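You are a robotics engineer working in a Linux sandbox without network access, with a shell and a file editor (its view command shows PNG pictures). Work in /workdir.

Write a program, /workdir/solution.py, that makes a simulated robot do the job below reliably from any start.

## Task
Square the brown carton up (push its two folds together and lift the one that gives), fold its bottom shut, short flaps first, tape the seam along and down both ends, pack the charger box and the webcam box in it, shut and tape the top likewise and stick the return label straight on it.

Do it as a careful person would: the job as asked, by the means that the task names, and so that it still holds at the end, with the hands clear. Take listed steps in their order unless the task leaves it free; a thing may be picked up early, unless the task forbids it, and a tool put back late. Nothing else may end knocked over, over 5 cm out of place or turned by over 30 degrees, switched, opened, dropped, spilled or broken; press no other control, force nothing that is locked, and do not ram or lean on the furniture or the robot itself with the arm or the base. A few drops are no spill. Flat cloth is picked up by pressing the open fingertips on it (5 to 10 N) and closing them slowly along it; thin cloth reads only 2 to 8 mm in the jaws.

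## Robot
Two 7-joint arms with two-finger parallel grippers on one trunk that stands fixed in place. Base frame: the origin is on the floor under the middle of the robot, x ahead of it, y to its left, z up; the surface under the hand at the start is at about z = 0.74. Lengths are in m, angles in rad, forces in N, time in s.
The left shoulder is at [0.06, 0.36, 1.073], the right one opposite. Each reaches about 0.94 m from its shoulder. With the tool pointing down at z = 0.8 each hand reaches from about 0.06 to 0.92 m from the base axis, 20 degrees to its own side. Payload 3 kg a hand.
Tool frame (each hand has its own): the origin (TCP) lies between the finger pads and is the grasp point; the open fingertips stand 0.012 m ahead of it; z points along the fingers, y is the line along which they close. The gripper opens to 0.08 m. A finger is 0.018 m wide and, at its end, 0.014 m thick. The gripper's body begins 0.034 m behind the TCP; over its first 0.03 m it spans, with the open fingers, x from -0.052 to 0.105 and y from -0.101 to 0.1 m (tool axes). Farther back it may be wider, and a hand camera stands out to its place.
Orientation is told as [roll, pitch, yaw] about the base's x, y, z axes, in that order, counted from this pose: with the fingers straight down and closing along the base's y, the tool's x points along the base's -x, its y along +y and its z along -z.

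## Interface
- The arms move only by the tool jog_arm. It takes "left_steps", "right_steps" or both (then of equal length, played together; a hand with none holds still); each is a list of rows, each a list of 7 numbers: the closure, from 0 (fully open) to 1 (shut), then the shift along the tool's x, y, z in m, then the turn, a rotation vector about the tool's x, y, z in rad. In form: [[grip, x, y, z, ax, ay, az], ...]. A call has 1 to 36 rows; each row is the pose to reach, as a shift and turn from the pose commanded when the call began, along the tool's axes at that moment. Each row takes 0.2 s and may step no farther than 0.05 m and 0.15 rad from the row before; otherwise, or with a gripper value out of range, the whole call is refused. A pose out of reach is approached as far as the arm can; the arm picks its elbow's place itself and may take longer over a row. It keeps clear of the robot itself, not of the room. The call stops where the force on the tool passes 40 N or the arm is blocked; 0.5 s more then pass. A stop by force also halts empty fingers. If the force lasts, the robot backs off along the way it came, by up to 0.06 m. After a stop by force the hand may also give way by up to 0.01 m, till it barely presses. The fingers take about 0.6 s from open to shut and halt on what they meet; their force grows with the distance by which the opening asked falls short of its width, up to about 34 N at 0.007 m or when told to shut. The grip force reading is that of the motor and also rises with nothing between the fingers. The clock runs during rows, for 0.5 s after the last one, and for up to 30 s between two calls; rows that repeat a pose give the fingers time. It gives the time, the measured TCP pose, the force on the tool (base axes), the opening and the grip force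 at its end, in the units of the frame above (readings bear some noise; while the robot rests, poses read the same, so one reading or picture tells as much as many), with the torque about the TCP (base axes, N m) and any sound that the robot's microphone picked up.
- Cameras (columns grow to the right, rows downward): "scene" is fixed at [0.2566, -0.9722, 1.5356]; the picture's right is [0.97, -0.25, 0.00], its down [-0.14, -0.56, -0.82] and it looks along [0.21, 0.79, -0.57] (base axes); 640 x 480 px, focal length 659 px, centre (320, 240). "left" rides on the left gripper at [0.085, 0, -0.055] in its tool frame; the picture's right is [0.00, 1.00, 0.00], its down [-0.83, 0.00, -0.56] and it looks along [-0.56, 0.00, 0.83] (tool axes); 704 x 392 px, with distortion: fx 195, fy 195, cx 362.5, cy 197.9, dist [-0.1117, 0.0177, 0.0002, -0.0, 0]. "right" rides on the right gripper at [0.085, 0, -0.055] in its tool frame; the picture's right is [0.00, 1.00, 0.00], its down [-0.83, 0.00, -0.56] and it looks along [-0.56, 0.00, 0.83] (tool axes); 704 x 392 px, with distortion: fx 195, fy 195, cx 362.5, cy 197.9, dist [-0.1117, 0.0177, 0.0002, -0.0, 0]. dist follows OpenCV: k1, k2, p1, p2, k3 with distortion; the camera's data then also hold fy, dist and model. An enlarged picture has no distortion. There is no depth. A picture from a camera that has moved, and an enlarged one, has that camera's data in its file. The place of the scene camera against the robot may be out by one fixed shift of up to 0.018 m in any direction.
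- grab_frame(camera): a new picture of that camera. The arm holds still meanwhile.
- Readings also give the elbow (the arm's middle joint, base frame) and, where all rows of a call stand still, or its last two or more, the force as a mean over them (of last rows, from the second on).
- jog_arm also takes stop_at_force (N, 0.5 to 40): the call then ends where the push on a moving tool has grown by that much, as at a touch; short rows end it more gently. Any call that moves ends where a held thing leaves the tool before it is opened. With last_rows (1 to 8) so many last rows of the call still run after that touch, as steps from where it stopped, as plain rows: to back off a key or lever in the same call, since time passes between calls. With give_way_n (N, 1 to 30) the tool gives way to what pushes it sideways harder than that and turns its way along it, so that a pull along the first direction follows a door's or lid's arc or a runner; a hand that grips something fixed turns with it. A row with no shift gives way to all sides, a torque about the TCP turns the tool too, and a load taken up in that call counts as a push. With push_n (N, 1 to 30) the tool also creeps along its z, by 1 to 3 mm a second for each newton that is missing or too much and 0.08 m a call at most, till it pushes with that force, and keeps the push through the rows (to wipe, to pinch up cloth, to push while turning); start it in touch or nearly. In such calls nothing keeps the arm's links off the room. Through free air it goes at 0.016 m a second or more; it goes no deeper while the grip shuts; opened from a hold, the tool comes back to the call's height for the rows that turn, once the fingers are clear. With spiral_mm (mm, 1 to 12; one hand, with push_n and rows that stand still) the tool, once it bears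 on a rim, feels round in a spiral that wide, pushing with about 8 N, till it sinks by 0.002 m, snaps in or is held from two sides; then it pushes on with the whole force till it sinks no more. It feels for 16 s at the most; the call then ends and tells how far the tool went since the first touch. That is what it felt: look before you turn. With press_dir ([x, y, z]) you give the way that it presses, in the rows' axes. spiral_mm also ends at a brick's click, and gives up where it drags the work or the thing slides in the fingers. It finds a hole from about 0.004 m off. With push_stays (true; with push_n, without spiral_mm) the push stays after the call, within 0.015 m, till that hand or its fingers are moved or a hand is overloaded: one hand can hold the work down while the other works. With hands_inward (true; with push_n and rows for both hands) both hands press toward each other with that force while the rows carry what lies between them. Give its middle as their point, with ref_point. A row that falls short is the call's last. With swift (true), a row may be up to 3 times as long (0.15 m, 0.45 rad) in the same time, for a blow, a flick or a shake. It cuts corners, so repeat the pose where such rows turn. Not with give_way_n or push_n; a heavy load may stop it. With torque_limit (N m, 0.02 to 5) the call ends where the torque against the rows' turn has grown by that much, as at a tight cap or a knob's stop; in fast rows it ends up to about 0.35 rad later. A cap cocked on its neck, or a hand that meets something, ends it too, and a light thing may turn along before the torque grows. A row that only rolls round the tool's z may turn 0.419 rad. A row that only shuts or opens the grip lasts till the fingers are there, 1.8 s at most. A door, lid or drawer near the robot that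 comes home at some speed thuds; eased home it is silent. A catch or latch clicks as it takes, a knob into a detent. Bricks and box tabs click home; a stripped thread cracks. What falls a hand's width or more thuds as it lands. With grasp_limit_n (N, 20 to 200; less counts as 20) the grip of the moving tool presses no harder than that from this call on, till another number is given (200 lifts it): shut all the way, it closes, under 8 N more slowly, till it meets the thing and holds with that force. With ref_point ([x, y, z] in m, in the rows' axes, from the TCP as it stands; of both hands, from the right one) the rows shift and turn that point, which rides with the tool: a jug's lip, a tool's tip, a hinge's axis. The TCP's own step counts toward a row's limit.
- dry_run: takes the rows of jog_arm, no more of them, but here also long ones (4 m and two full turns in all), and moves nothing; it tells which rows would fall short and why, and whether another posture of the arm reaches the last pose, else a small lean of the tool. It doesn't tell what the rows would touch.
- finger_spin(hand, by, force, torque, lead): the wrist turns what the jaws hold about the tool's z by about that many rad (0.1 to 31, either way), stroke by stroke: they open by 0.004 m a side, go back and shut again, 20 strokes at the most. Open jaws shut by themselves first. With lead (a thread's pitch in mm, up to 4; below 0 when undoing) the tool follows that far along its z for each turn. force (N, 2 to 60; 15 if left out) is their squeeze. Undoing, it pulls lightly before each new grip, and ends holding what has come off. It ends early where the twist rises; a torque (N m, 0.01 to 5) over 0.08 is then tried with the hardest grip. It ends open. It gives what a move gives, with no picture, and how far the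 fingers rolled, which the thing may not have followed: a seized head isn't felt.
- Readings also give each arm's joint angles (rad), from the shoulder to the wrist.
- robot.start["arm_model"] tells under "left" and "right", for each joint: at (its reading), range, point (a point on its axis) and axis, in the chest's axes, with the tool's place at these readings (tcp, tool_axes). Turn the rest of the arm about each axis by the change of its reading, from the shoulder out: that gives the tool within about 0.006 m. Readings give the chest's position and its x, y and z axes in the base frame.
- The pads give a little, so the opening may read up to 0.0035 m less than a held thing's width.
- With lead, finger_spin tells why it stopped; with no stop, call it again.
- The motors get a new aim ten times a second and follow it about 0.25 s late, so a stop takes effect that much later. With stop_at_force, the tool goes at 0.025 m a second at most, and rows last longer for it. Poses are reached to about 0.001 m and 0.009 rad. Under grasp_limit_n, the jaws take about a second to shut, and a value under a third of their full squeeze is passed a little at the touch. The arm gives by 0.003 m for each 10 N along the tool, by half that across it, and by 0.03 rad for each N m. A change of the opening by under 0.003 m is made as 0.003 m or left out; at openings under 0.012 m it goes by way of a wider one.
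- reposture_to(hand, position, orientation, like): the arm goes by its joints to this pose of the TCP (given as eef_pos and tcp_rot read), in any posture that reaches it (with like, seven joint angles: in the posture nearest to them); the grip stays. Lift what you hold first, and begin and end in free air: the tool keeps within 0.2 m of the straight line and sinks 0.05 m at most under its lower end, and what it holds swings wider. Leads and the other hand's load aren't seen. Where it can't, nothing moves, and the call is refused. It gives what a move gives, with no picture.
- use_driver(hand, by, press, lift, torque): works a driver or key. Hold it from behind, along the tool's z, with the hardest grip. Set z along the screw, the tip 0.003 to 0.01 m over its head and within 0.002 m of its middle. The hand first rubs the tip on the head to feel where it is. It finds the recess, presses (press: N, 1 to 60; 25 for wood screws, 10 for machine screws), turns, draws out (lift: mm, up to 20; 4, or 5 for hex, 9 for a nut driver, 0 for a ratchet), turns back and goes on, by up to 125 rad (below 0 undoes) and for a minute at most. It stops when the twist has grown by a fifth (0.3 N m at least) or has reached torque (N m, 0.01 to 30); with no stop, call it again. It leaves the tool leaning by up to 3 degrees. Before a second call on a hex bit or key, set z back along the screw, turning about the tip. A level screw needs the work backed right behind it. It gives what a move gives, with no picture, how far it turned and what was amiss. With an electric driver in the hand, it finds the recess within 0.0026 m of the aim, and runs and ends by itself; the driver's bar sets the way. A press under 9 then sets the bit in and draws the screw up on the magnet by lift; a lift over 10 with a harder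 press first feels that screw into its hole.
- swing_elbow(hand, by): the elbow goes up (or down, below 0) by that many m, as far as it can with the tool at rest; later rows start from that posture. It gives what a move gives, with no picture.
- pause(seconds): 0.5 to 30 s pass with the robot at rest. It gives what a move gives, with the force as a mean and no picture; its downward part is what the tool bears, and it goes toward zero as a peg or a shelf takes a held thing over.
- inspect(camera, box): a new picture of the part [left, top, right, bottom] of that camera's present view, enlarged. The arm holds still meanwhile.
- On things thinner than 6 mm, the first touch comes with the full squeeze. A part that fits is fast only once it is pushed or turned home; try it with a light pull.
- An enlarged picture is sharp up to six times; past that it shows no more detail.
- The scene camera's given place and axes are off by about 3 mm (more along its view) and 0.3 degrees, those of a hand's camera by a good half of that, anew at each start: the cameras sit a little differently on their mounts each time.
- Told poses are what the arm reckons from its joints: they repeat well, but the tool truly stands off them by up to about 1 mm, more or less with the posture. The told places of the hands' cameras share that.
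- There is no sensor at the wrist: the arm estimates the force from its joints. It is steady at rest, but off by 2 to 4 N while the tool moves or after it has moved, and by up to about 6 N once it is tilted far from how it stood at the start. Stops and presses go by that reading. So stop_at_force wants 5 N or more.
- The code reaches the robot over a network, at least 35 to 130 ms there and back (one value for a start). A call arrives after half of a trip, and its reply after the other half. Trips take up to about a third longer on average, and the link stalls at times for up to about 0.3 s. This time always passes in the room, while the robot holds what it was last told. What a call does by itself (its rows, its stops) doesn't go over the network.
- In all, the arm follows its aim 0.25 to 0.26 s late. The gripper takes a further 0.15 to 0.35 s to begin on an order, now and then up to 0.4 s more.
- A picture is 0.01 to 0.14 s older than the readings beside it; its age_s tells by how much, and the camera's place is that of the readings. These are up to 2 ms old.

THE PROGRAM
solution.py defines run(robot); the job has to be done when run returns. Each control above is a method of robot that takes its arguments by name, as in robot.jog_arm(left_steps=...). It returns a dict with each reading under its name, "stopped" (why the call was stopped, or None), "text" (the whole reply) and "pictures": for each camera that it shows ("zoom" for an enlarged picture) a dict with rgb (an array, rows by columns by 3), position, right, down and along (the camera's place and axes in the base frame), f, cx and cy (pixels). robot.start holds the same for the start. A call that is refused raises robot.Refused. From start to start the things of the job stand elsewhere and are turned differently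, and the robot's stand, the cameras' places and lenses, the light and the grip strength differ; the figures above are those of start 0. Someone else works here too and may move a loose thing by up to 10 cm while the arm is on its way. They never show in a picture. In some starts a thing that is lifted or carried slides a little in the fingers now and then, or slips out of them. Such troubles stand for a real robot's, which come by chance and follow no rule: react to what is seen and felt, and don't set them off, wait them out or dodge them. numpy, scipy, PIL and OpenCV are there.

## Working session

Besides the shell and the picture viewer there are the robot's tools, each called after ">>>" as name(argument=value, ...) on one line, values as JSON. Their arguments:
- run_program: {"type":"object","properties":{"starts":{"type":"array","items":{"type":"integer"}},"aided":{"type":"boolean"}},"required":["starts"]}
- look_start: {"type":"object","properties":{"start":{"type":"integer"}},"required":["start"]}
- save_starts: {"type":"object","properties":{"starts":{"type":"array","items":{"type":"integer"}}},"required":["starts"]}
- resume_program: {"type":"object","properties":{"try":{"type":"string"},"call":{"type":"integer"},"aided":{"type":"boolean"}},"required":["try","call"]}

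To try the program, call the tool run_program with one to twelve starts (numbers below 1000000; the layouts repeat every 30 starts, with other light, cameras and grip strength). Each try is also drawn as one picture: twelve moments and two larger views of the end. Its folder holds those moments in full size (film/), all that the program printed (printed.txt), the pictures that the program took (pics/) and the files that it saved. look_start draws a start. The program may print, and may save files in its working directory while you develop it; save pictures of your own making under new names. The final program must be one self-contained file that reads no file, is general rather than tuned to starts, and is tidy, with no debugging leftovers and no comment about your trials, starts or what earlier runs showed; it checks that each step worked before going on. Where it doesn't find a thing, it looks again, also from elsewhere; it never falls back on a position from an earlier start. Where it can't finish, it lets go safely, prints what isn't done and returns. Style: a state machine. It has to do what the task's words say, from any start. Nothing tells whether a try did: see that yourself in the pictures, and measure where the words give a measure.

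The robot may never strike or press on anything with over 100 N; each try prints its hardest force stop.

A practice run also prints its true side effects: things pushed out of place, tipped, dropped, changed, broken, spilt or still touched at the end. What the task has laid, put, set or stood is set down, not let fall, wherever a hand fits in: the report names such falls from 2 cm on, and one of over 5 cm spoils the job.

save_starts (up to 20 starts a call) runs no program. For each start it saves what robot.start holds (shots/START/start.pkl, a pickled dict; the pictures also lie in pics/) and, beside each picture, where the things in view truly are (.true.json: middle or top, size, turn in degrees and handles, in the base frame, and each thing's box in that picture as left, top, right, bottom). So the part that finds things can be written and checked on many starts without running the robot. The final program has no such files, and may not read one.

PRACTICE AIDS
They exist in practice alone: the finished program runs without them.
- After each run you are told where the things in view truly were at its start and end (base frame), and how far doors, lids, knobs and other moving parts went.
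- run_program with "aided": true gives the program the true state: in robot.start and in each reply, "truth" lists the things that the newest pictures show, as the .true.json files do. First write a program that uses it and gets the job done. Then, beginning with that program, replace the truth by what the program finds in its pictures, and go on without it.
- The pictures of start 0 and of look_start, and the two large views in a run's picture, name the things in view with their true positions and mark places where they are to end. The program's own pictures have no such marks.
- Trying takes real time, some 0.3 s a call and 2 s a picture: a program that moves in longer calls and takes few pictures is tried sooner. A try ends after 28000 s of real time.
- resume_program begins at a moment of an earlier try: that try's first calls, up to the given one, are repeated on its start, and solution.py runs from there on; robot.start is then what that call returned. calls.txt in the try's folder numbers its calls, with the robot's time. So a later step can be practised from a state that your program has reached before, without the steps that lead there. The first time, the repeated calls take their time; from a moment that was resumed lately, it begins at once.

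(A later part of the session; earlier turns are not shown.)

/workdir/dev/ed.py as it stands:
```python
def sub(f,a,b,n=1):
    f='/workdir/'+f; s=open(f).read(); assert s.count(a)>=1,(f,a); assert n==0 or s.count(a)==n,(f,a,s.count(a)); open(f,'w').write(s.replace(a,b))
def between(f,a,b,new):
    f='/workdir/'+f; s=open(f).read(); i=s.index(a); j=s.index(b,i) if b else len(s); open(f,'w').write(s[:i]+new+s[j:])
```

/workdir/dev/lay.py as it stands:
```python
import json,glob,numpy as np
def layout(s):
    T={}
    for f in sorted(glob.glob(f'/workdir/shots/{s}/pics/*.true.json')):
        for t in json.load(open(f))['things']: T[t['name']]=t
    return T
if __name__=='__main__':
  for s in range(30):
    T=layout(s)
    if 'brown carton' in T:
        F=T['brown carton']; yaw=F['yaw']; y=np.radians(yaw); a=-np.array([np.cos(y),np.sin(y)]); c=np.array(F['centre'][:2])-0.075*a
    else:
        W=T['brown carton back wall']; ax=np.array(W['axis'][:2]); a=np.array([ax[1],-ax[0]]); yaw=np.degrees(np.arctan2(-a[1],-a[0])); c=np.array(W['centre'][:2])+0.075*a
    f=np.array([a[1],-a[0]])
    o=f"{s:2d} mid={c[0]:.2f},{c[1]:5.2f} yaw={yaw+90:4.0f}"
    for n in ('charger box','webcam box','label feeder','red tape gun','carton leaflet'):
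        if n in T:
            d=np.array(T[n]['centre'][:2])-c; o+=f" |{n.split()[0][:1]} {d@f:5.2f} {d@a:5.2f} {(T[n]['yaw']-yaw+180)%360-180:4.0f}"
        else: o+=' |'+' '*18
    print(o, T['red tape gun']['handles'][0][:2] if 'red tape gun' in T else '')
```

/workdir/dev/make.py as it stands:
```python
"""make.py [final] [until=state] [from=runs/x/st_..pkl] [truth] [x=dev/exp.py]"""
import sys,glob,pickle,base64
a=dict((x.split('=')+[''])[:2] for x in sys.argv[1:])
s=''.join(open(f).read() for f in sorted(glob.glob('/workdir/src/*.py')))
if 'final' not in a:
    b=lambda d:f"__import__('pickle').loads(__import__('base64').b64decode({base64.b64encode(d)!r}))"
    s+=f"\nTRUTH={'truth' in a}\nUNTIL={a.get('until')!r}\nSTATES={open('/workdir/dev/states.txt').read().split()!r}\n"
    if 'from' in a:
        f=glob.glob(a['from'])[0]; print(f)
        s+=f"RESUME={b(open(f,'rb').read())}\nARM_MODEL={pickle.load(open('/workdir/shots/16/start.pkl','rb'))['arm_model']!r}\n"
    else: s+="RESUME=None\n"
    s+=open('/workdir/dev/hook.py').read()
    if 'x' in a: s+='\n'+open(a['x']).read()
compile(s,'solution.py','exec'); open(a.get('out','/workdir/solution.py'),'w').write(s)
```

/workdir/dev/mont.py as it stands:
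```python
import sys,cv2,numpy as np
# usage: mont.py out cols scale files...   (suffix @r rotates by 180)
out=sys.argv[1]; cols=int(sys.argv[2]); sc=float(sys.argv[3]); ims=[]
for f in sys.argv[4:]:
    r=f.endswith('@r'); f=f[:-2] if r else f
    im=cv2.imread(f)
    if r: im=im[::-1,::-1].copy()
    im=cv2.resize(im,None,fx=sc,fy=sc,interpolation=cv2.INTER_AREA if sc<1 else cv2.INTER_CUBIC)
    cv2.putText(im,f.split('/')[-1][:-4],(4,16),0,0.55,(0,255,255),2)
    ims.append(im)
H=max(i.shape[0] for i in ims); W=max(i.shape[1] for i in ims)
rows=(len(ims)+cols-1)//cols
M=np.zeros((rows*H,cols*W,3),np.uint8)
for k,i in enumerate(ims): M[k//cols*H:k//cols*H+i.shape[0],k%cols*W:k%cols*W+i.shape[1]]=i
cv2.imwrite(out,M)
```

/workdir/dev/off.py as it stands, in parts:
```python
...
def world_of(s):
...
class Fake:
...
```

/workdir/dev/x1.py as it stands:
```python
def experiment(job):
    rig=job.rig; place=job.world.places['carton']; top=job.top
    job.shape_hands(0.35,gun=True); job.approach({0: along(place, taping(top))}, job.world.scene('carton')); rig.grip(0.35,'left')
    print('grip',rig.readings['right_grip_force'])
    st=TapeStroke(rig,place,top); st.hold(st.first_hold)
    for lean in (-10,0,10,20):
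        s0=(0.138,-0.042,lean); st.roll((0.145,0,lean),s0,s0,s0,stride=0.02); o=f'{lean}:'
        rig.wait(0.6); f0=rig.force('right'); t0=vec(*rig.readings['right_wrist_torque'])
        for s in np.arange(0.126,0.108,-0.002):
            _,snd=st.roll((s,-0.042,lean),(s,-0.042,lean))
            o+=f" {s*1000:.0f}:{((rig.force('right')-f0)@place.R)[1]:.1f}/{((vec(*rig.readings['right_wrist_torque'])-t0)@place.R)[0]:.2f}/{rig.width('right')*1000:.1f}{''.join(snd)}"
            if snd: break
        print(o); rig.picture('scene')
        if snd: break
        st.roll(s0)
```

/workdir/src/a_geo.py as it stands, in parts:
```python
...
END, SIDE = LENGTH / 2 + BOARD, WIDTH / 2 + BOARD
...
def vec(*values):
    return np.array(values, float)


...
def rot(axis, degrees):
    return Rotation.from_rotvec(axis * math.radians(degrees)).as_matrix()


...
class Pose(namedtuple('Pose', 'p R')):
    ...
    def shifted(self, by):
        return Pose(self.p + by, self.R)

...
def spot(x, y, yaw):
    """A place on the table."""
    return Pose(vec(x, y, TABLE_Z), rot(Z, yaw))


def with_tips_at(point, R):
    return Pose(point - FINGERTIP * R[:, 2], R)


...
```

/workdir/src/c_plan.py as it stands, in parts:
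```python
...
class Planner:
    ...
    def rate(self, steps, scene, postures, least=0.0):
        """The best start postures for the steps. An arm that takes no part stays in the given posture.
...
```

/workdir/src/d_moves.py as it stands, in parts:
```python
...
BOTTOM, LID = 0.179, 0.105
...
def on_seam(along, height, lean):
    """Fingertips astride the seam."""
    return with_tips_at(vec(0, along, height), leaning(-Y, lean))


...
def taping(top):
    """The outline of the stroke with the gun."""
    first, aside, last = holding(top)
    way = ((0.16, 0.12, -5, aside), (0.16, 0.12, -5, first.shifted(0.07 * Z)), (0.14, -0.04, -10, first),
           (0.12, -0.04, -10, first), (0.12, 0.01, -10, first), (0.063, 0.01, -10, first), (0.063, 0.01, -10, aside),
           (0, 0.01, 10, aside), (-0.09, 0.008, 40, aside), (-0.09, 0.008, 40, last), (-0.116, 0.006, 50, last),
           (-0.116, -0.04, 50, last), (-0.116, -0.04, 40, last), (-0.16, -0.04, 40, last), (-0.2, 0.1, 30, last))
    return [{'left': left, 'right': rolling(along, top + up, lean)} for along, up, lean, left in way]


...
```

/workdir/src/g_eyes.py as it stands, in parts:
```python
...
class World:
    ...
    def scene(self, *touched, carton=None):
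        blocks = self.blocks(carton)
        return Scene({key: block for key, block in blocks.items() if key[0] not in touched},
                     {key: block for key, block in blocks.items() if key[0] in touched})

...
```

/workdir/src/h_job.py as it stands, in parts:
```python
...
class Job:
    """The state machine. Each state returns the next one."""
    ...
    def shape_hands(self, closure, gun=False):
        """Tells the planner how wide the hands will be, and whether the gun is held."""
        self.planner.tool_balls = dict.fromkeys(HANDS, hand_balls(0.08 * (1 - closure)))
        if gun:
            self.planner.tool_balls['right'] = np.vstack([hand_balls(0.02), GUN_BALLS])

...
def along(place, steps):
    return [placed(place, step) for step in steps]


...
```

>>> resume_program(try="runs/048_start7", call=371, aided=true)

```text
start 7: the program ran to its end; ended at 748 s after 19 calls; force stops 0; side effects: return carton back top is still touched; return carton front top is still touched; tape gun is still touched; picture: runs/049_start7/film.png
truly, at the start (base frame, m): brown carton middle [0.487, -0.026, 0.742], turned -85.0 degrees; charger box middle [0.439, 0.179, 0.758], turned -161.0 degrees; brown carton inside top [0.443, -0.03, 0.818], turned -85.0 degrees; webcam box middle [0.62, 0.21, 0.76], turned -49.0 degrees; return label middle [0.761, 0.224, 0.815], turned -83.0 degrees; brown carton back top flap middle [0.589, -0.167, 0.751], turned to 0.0 degrees (shut 90.0, open 0.0); brown carton back wall middle [0.501, -0.175, 0.751], turned to 178.0 degrees (shut 90.0, open 0.0); red tape gun middle [0.542, -0.355, 0.769], turned -8.0 degrees; label feeder middle [0.787, 0.227, 0.777], turned -83.0 degrees;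 carton leaflet middle [0.808, -0.081, 0.882], turned -91.0 degrees; brown carton back bottom flap middle [0.413, -0.183, 0.751], turned to 0.0 degrees (shut 90.0, open 0.0); brown carton front top flap middle [0.575, -0.017, 0.742], turned to 0.0 degrees (shut 90.0, open 0.0); brown carton left top flap middle [0.568, 0.017, 0.748], turned to 0.0 degrees (shut 90.0, open 0.0); brown carton left wall middle [0.484, 0.009, 0.748], turned to 2.0 degrees (shut 90.0, open 0.0); brown carton front bottom flap middle [0.399, -0.034, 0.742], turned to 0.0 degrees (shut 90.0, open 0.0); brown carton left bottom flap middle [0.399, 0.001, 0.748], turned to 0.0 degrees (shut 90.0, open 0.0)
truly, at the end (base frame, m): brown carton middle [0.523, -0.154, 0.792], turned -115.0 degrees; charger box middle [0.455, -0.125, 0.761], turned 154.0 degrees; brown carton inside top [0.453, -0.122, 0.748], turned -115.0 degrees; webcam box middle [0.454, -0.125, 0.799], turned 153.0 degrees; return label middle [0.761, 0.224, 0.815], turned -83.0 degrees; brown carton front top flap middle [0.488, -0.138, 0.845], turned to 87.0 degrees (shut 90.0, open 0.0); brown carton back top flap middle [0.415, -0.111, 0.843], turned to 90.4 degrees (shut 90.0, open 0.0); red tape gun middle [0.535, 0.054, 0.933], turned -125.0 degrees; brown carton left top flap middle [0.484, -0.059, 0.839], turned to 90.4 degrees (shut 90.0, open 0.0); brown carton back wall middle [0.381, -0.095, 0.792], turned to 92.5 degrees (shut 90.0, open 0.0); brown carton front bottom flap middle [0.488, -0.138, 0.742], turned to 90.0 degrees (shut 90.0, open 0.0); brown carton back bottom flap middle [0.415, -0.111, 0.742], turned to 90.0 degrees (shut 90.0, open 0.0); brown carton left bottom flap middle [0.484, -0.059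, 0.745], turned to 89.7 degrees (shut 90.0, open 0.0); brown carton left wall middle [0.498, -0.023, 0.792], turned to 87.5 degrees (shut 90.0, open 0.0); carton leaflet middle [0.808, -0.081, 0.882], turned -91.0 degrees; label feeder middle [0.787, 0.227, 0.777], turned -83.0 degrees
truly, parts that move: brown carton back top flap turns from 90 (shut) to 0 (open) degrees: 0 at the start, -88.5 to 90.4 on the way, 90.4 at the end; brown carton back wall turns from 90 (shut) to 0 (open) degrees: 178 at the start, 46.1 to 178 on the way, 92.5 at the end; brown carton back bottom flap turns from 90 (shut) to 0 (open) degrees: 0 at the start, -1.8 to 90.4 on the way, 90 at the end; brown carton front top flap turns from 90 (shut) to 0 (open) degrees: 0 at the start, -87.8 to 90.3 on the way, 87 at the end; brown carton left top flap turns from 90 (shut) to 0 (open) degrees: 0 at the start, -0.6 to 148.5 on the way, 90.4 at the end; brown carton left wall turns from 90 (shut) to 0 (open) degrees: 2 at the start, 2 to 133.9 on the way, 87.5 at the end; brown carton front bottom flap turns from 90 (shut) to 0 (open) degrees: 0 at the start, -1.4 to 90.3 on the way, 90 at the end; brown carton left bottom flap turns from 90 (shut) to 0 (open) degrees: 0 at the start, -0.3 to 147.6 on the way, 89.7 at the end
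grip 25.7
-10: 126:1.1/-0.02/21.9 124:1.5/0.14/21.9 122:3.9/0.44/22.1 120:5.0/0.53/22.1rip
end 390 None 30s
```

```bash
cd /workdir; sed -i 's/for lean in (-10,0,10,20)/for lean in (20,10,0,-10,-30)/; /if snd: break/d; s/np.arange(0.126,0.108,-0.002)/np.arange(0.128,0.111,-0.002)/' dev/x1.py; python dev/make.py from='runs/048_start7/st_371_*.pkl' x=dev/x1.py
```

```text
runs/048_start7/st_371_tape.pkl
```

>>> resume_program(try="runs/048_start7", call=371)

```text
start 7: the program ran to its end; ended at 803 s after 65 calls; force stops 0; side effects: return carton back top is still touched; return carton front top is still touched; tape gun is still touched; picture: runs/050_start7/film.png
truly, at the start (base frame, m): brown carton middle [0.487, -0.026, 0.742], turned -85.0 degrees; charger box middle [0.439, 0.179, 0.758], turned -161.0 degrees; brown carton inside top [0.443, -0.03, 0.818], turned -85.0 degrees; webcam box middle [0.62, 0.21, 0.76], turned -49.0 degrees; return label middle [0.761, 0.224, 0.815], turned -83.0 degrees; brown carton back top flap middle [0.589, -0.167, 0.751], turned to 0.0 degrees (shut 90.0, open 0.0); brown carton back wall middle [0.501, -0.175, 0.751], turned to 178.0 degrees (shut 90.0, open 0.0); red tape gun middle [0.542, -0.355, 0.769], turned -8.0 degrees; label feeder middle [0.787, 0.227, 0.777], turned -83.0 degrees; carton leaflet middle [0.808, -0.081, 0.882], turned -91.0 degrees; brown carton back bottom flap middle [0.413, -0.183, 0.751], turned to 0.0 degrees (shut 90.0, open 0.0); brown carton front top flap middle [0.575, -0.017, 0.742], turned to 0.0 degrees (shut 90.0, open 0.0); brown carton left top flap middle [0.568, 0.017, 0.748], turned to 0.0 degrees (shut 90.0, open 0.0); brown carton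 left wall middle [0.484, 0.009, 0.748], turned to 2.0 degrees (shut 90.0, open 0.0); brown carton front bottom flap middle [0.399, -0.034, 0.742], turned to 0.0 degrees (shut 90.0, open 0.0); brown carton left bottom flap middle [0.399, 0.001, 0.748], turned to 0.0 degrees (shut 90.0, open 0.0)
truly, at the end (base frame, m): brown carton middle [0.521, -0.156, 0.792], turned -115.0 degrees; return label middle [0.761, 0.224, 0.815], turned -83.0 degrees; brown carton front top flap middle [0.486, -0.139, 0.845], turned to 87.0 degrees (shut 90.0, open 0.0); brown carton back top flap middle [0.414, -0.112, 0.843], turned to 90.4 degrees (shut 90.0, open 0.0); brown carton right top flap middle [0.417, -0.192, 0.838], turned to 92.4 degrees (shut 90.0, open 0.0); red tape gun middle [0.546, 0.076, 0.932], turned -121.0 degrees; brown carton left top flap middle [0.482, -0.06, 0.839], turned to 90.6 degrees (shut 90.0, open 0.0); brown carton back wall middle [0.379, -0.096, 0.792], turned to 92.5 degrees (shut 90.0, open 0.0); brown carton left wall middle [0.497, -0.024, 0.792], turned to 87.5 degrees (shut 90.0, open 0.0); carton leaflet middle [0.808, -0.081, 0.882], turned -91.0 degrees; label feeder middle [0.787, 0.227, 0.777], turned -83.0 degrees
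truly, parts that move: brown carton back top flap turns from 90 (shut) to 0 (open) degrees: 0 at the start, 0 to 90.4 on the way, 90.4 at the end; brown carton back wall turns from 90 (shut) to 0 (open) degrees: 178 at the start, 92.5 to 178 on the way, 92.5 at the end; brown carton back bottom flap turns from 90 (shut) to 0 (open) degrees: 0 at the start, 0 to 90 on the way, 90 at the end; brown carton front top flap turns from 90 (shut) to 0 (open) degrees: 0 at the start, 0 to 87 on the way, 87 at the end; brown carton left top flap turns from 90 (shut) to 0 (open) degrees: 0 at the start, 0 to 90.6 on the way, 90.6 at the end; brown carton left wall turns from 90 (shut) to 0 (open) degrees: 2 at the start, 2 to 87.5 on the way, 87.5 at the end; brown carton front bottom flap turns from 90 (shut) to 0 (open) degrees: 0 at the start, 0 to 0 on the way, 0 at the end; brown carton left bottom flap turns from 90 (shut) to 0 (open) degrees: 0 at the start, 0 to 0 on the way, 0 at the end
grip 25.9
20: 128:8.5/-0.14/21.9 126:10.2/-0.11/21.9 124:12.1/-0.07/21.9 122:12.6/-0.03/21.9 120:14.1/0.01/21.9 118:15.2/0.11/21.9 116:17.1/-0.03/21.9 114:17.9/0.09/21.9 112:21.3/0.18/21.9
10: 128:0.7/-0.15/21.9 126:1.3/-0.22/21.9 124:2.1/-0.14/21.9 122:2.8/-0.13/21.9 120:3.7/0.08/21.9 118:4.7/0.29/21.9 116:6.3/0.48/22.1 114:7.1/0.66/22.1rip 112:7.2/0.67/22.1
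0: 128:0.5/-0.19/21.9 126:0.5/-0.21/21.9 124:1.1/-0.16/21.9 122:1.0/-0.13/21.9 120:3.0/0.20/21.9 118:4.6/0.52/22.1 116:6.1/0.59/22.1 114:6.8/0.68/22.1 112:6.1/0.65/22.3
-10: 128:1.0/-0.01/21.9 126:0.5/0.02/21.9 124:0.7/0.07/21.9 122:2.3/0.12/21.9 120:3.5/0.39/22.1 118:4.1/0.57/22.1 116:4.6/0.72/22.1 114:4.9/0.86/22.3 112:5.5/0.77/22.3
436 STOP None the right upper arm leant on something, up to 12 N
436 None EXC Trouble('a move was stopped: a hand fell short of its aim')
end 436 None 89s
```

```bash
cd /workdir; d=$(ls -d runs/* | tail -1); ls $d/pics | head; python dev/mont.py tmp/m.png 3 0.8 $(ls $d/pics/*scene.png | tail -5 | head -3)
```

```text
441_scene.json
441_scene.png
454_scene.json
454_scene.png
467_scene.json
467_scene.png
480_scene.json
480_scene.png
```

View /workdir/tmp/m.png

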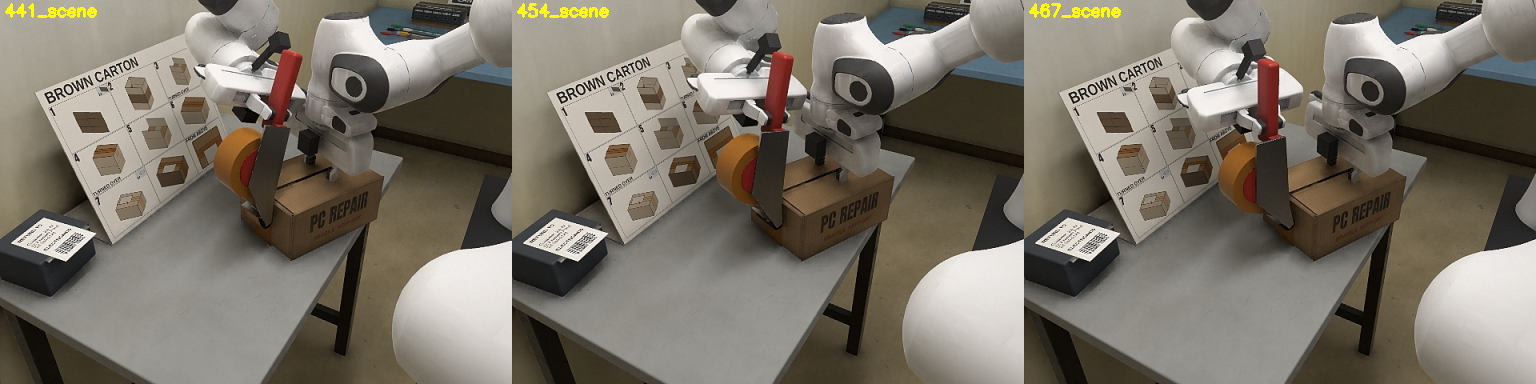

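```bash
cd /workdir; python - <<'E'
import sys; sys.path.insert(0,'dev')
from ed import *
sub('src/d_moves.py','''(0.14, -0.04, -10, first),
           (0.12, -0.04, -10, first), (0.12, 0.01, -10, first), (0.063''','''(0.14, -0.04, 3, first),
           (0.12, -0.04, 3, first), (0.12, 0.02, 3, first), (0.1, 0.02, -10, first), (0.063''')
sub('src/d_moves.py',"((0.16, 0.12, -5, aside), (0.16, 0.12, -5, first.shifted(0.07 * Z))","((0.15, 0.1, 0, aside), (0.15, 0.1, 0, first.shifted(0.07 * Z))")
E
cat > tmp/t.py <<'E'
import sys; sys.argv=sys.argv[:1]
exec(open('/workdir/dev/off.py').read().split("if __name__")[0])
def ab(why): return ''.join(w.strip("('")[0] for w in why.split()[:2])
_h=holding
def one_(a):
  global holding
  al,lean,tilt=a; o=f'{a} '
  def hh(top):
    f,aside,l=_h(top); f=on_seam(al,top,lean); return with_tips_at(vec(0,al,top),rot(Y,-tilt)@f.R),aside,l
  holding=hh
  for top,n,pls in ((BOTTOM,16,((0.40,-0.18,-16),(0.42,-0.18,-24),(0.42,-0.18,-8))),(BOTTOM,0,((0.46,-0.2,-16),(0.46,-0.2,-28))),(BOTTOM,4,((0.37,-0.18,-16),(0.36,-0.22,-8))),(LID,0,((0.44,-0.2,-8),(0.45,-0.15,-24)))):
    job=Job(Fake(n)); w=job.world; w.places=world_of(n); PL=job.planner; job.shape_hands(0.35,True); o+='|'
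    for p in pls:
        place=spot(*p); r=PL.rate(along(place,taping(top)),w.scene('carton','tape gun',carton=(place,(SIDE,END,top))),PL.parked,-1); o+=f' {r.merit:5.2f}{ab(r.why)}'
  return o
from multiprocessing import Pool
with Pool(2) as p:
  for r in p.imap(one_,[(-0.022,3,3),(-0.03,0,3),(-0.04,0,3),(-0.04,5,3),(-0.05,5,3),(-0.02,-5,3),(-0.035,0,5),(-0.06,10,3)]): print(r)
E
OMP_NUM_THREADS=1 python tmp/t.py
```

```text
(-0.022, 3, 3) |  0.49oa  0.49oa -0.03oa| -0.07oa  0.49oa|  0.49oa  0.35oa|  0.44oa  0.49oa
(-0.03, 0, 3) |  0.67oa  0.67oa -0.41oa| -0.50oa  0.55oa|  0.67oa  0.33oa|  0.45oa  0.67oa
(-0.04, 0, 3) |  0.71oa  0.64oa -0.51oa| -0.62oa  0.45oa|  0.70lj  0.30lj|  0.48oa  0.73oa
(-0.04, 5, 3) |  0.66oa  0.66oa -0.18oa| -0.25oa  0.66oa|  0.67oa  0.37lj|  0.45oa  0.67oa
(-0.05, 5, 3) |  0.74oa  0.72oa -0.34oa| -0.43oa  0.57oa|  0.70lj  0.37lj|  0.46oa  0.74oa
(-0.02, -5, 3) |  0.67oa  0.62oa -0.53oa| -0.65oa  0.42oa|  0.67oa  0.30lj|  0.52oa  0.67oa
(-0.035, 0, 5) |  0.74oa  0.73rs -0.23oa| -0.32oa  0.65oa|  0.70lj  0.31lj|  0.54oa  0.75oa
(-0.06, 10, 3) |  0.62oa  0.62oa -0.06oa| -0.17oa  0.60oa|  0.62oa  0.36lj|  0.51oa  0.63oa
```

```bash
cd /workdir; awk '/== fold_long/{n++} /== take_gun/{if(n)n=0} n' runs/048_start23/log.txt | grep 'jog LR\|pau' | cut -c1-100;  awk '/== (pack|take_label|stick_label|carry)/{n=1} /== (fold|spread)/{n=0} n' runs/048_start23/log.txt | grep 'jog\|==' | cut -c1-110 | tail -48
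```

```text
  [136] jog LR FL[-1.1, -1.8, 2.1] FR[1.1, 1.8, 0.2] w 0.0798 0.0801  
  [137] jog LR FL[-1.2, -0.6, 2.1] FR[1.2, 1.1, -0.7] w 0.0 0.0  
  [141] jog LR FL[-0.7, -0.7, 3.1] FR[0.6, 2.2, 1.2] w 0.0 0.0  
  [142] jog LR FL[4.7, -4.3, 15.4] FR[-5.6, 4.7, 15.8] w 0.0 0.0  
  [143] pau  FL[4.0, -4.2, 16.2] FR[-5.2, 4.7, 15.8] w 0.0 0.0  
  [144] jog LR FL[-0.9, -0.5, -0.1] FR[-0.6, 0.7, -0.2] w 0.0 0.0  
  [381] jog LR FL[-1.9, 0.3, 2.2] FR[0.1, 0.4, -0.8] w 0.0798 0.0801  
  [382] jog LR FL[-1.9, 0.4, 2.2] FR[0.1, 0.4, -0.8] w 0.0 0.0  
  [386] jog LR FL[-0.7, -0.6, 2.9] FR[1.2, 1.5, -1.4] w 0.0 0.0  
  [387] jog LR FL[3.5, -3.6, 11.8] FR[-4.5, 6.0, 11.5] w 0.0 0.0  
  [388] pau  FL[3.4, -3.4, 11.0] FR[-4.4, 5.8, 11.1] w 0.0 0.0  
  [389] jog LR FL[-0.2, 0.3, 1.6] FR[2.0, 0.3, 0.0] w 0.0 0.0  
[316] == pack t=624.0
  [324] jog L FL[0.0, 1.1, 1.3] FR[1.7, 0.4, 0.6] w 0.0 0.0  
  [325] jog L FL[0.1, 1.1, 1.2] FR[1.8, 0.3, 0.6] w 0.0738 0.0  
  [328] jog L FL[-0.1, 0.4, 1.8] FR[0.3, 2.2, -0.4] w 0.0738 0.0  
  [329] jog L FL[0.2, -0.2, -0.2] FR[-0.1, 1.5, -0.1] w 0.0738 0.0  
  [330] jog L FL[0.7, -0.3, 0.1] FR[-0.1, 1.4, -0.1] w 0.054 0.0  
  [331] jog L FL[0.6, -0.7, -3.8] FR[-0.2, 1.4, -0.1] w 0.054 0.0  
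  [332] jog L FL[1.0, 1.1, -1.6] FR[0.9, 0.3, 1.3] w 0.054 0.0  
  [333] jog L FL[0.0, 2.2, -1.6] FR[0.4, 0.6, 1.5] w 0.054 0.0  
  [334] jog L FL[1.0, 0.8, -0.5] FR[1.4, 0.9, 0.4] w 0.054 0.0  
  [335] jog L FL[0.6, 0.7, 0.0] FR[1.4, 0.9, 0.3] w 0.054 0.0  
  [336] jog L FL[0.7, 0.9, 2.6] FR[1.6, 0.8, 0.3] w 0.072 0.0  
  [337] jog L FL[1.4, 0.2, 2.7] FR[1.8, 0.1, 0.1] w 0.072 0.0  
[337] == pack t=661.2
  [344] jog L FL[-0.8, 0.3, 2.5] FR[-0.9, 2.1, -1.6] w 0.072 0.0  
  [345] jog L FL[-0.9, 0.3, 2.4] FR[-0.9, 2.0, -1.6] w 0.072 0.0  
  [348] jog L FL[0.6, 0.5, 1.3] FR[-1.0, 2.3, -1.9] w 0.072 0.0  
  [349] jog L FL[-0.9, 0.5, 1.7] FR[-1.0, 2.2, -1.5] w 0.072 0.0  
  [350] jog L FL[-0.8, 0.2, 1.7] FR[-1.0, 2.2, -1.5] w 0.0498 0.0  
  [351] jog L FL[0.4, 0.4, -0.6] FR[-0.8, 1.7, -2.1] w 0.0498 0.0  
  [352] jog L FL[0.9, 0.2, -1.0] FR[0.3, -0.1, -1.5] w 0.0498 0.0  
  [353] jog L FL[-0.3, 0.1, 1.3] FR[0.1, 1.0, -0.4] w 0.0498 0.0  
  [354] jog L FL[-0.7, -0.5, 1.9] FR[-0.4, 0.6, -1.4] w 0.0498 0.0  
  [355] jog L FL[-0.3, -0.7, 3.0] FR[-0.3, 0.6, -1.4] w 0.0717 0.0  
  [356] jog L FL[0.7, 0.7, 1.6] FR[0.3, 1.0, -0.4] w 0.0717 0.0  
[487] == take_label t=927.6
  [496] jog L FL[-2.2, -0.5, 2.4] FR[1.2, -0.4, -0.3] w 0.0519 0.0558  
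  [497] jog L FL[-2.2, -0.5, 2.4] FR[1.2, -0.4, -0.3] w 0.0309 0.0558  
  [500] jog L FL[-0.1, -1.3, 1.6] FR[-0.3, 0.6, -1.0] w 0.0309 0.0558  
  [501] jog L FL[-1.8, -0.9, 0.7] FR[0.3, 0.7, -0.9] w 0.0309 0.0558  
  [502] jog L FL[1.0, -6.1, 8.4] FR[2.2, 0.1, -1.7] w 0.0006 0.0558  
  [503] jog L FL[0.2, -0.6, 1.2] FR[1.4, -0.2, -1.7] w 0.0003 0.0558  
[503] == stick_label t=955.8
  [510] jog LR FL[0.8, -1.3, 2.5] FR[1.8, -0.3, -0.2] w 0.0003 0.0558  
  [511] jog LR FL[0.8, -1.3, 2.6] FR[1.8, -0.4, -0.3] w 0.0003 0.0  
  [515] jog LR FL[-0.7, -0.8, 2.9] FR[1.0, 0.3, 1.3] w 0.0003 0.0  
  [516] jog LR FL[-0.6, -1.6, 3.8] FR[0.6, -1.0, -0.8] w 0.0003 0.0  
  [517] jog LR FL[-0.8, -1.0, 3.6] FR[-0.6, 1.1, 9.7] w 0.0003 0.0  
  [518] jog L FL[0.4, -0.5, 2.8] FR[-1.0, 1.4, 10.1] w 0.0123 0.0  
  [519] jog LR FL[-0.4, -1.8, 1.2] FR[-1.5, 1.3, 10.5] w 0.0123 0.0  
  [520] jog LR FL[-1.6, -0.7, 2.7] FR[-0.9, 1.2, 9.8] w 0.0123 0.0  
  [521] jog R FL[-0.3, -0.5, 3.3] FR[-1.0, 0.8, -0.2] w 0.0123 0.0  
  [522] jog R FL[0.7, 0.1, 3.5] FR[-2.5, -1.9, 8.9] w 0.0123 0.0  
  [523] jog R FL[0.7, 0.3, 3.0] FR[-0.4, 0.7, -1.7] w 0.0123 0.0  
  [524] jog R FL[0.8, 1.5, 3.2] FR[-0.5, 0.4, -1.0] w 0.0123 0.0399  
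  [525] jog R FL[0.5, 0.2, 3.7] FR[-1.7, -2.1, 9.0] w 0.0123 0.0399  
  [526] jog R FL[0.3, -0.6, 3.2] FR[0.8, -0.7, -1.1] w 0.0123 0.0399  
  [527] jog R FL[0.4, -0.1, 2.5] FR[0.3, -0.5, -1.6] w 0.0123 0.0399  
```

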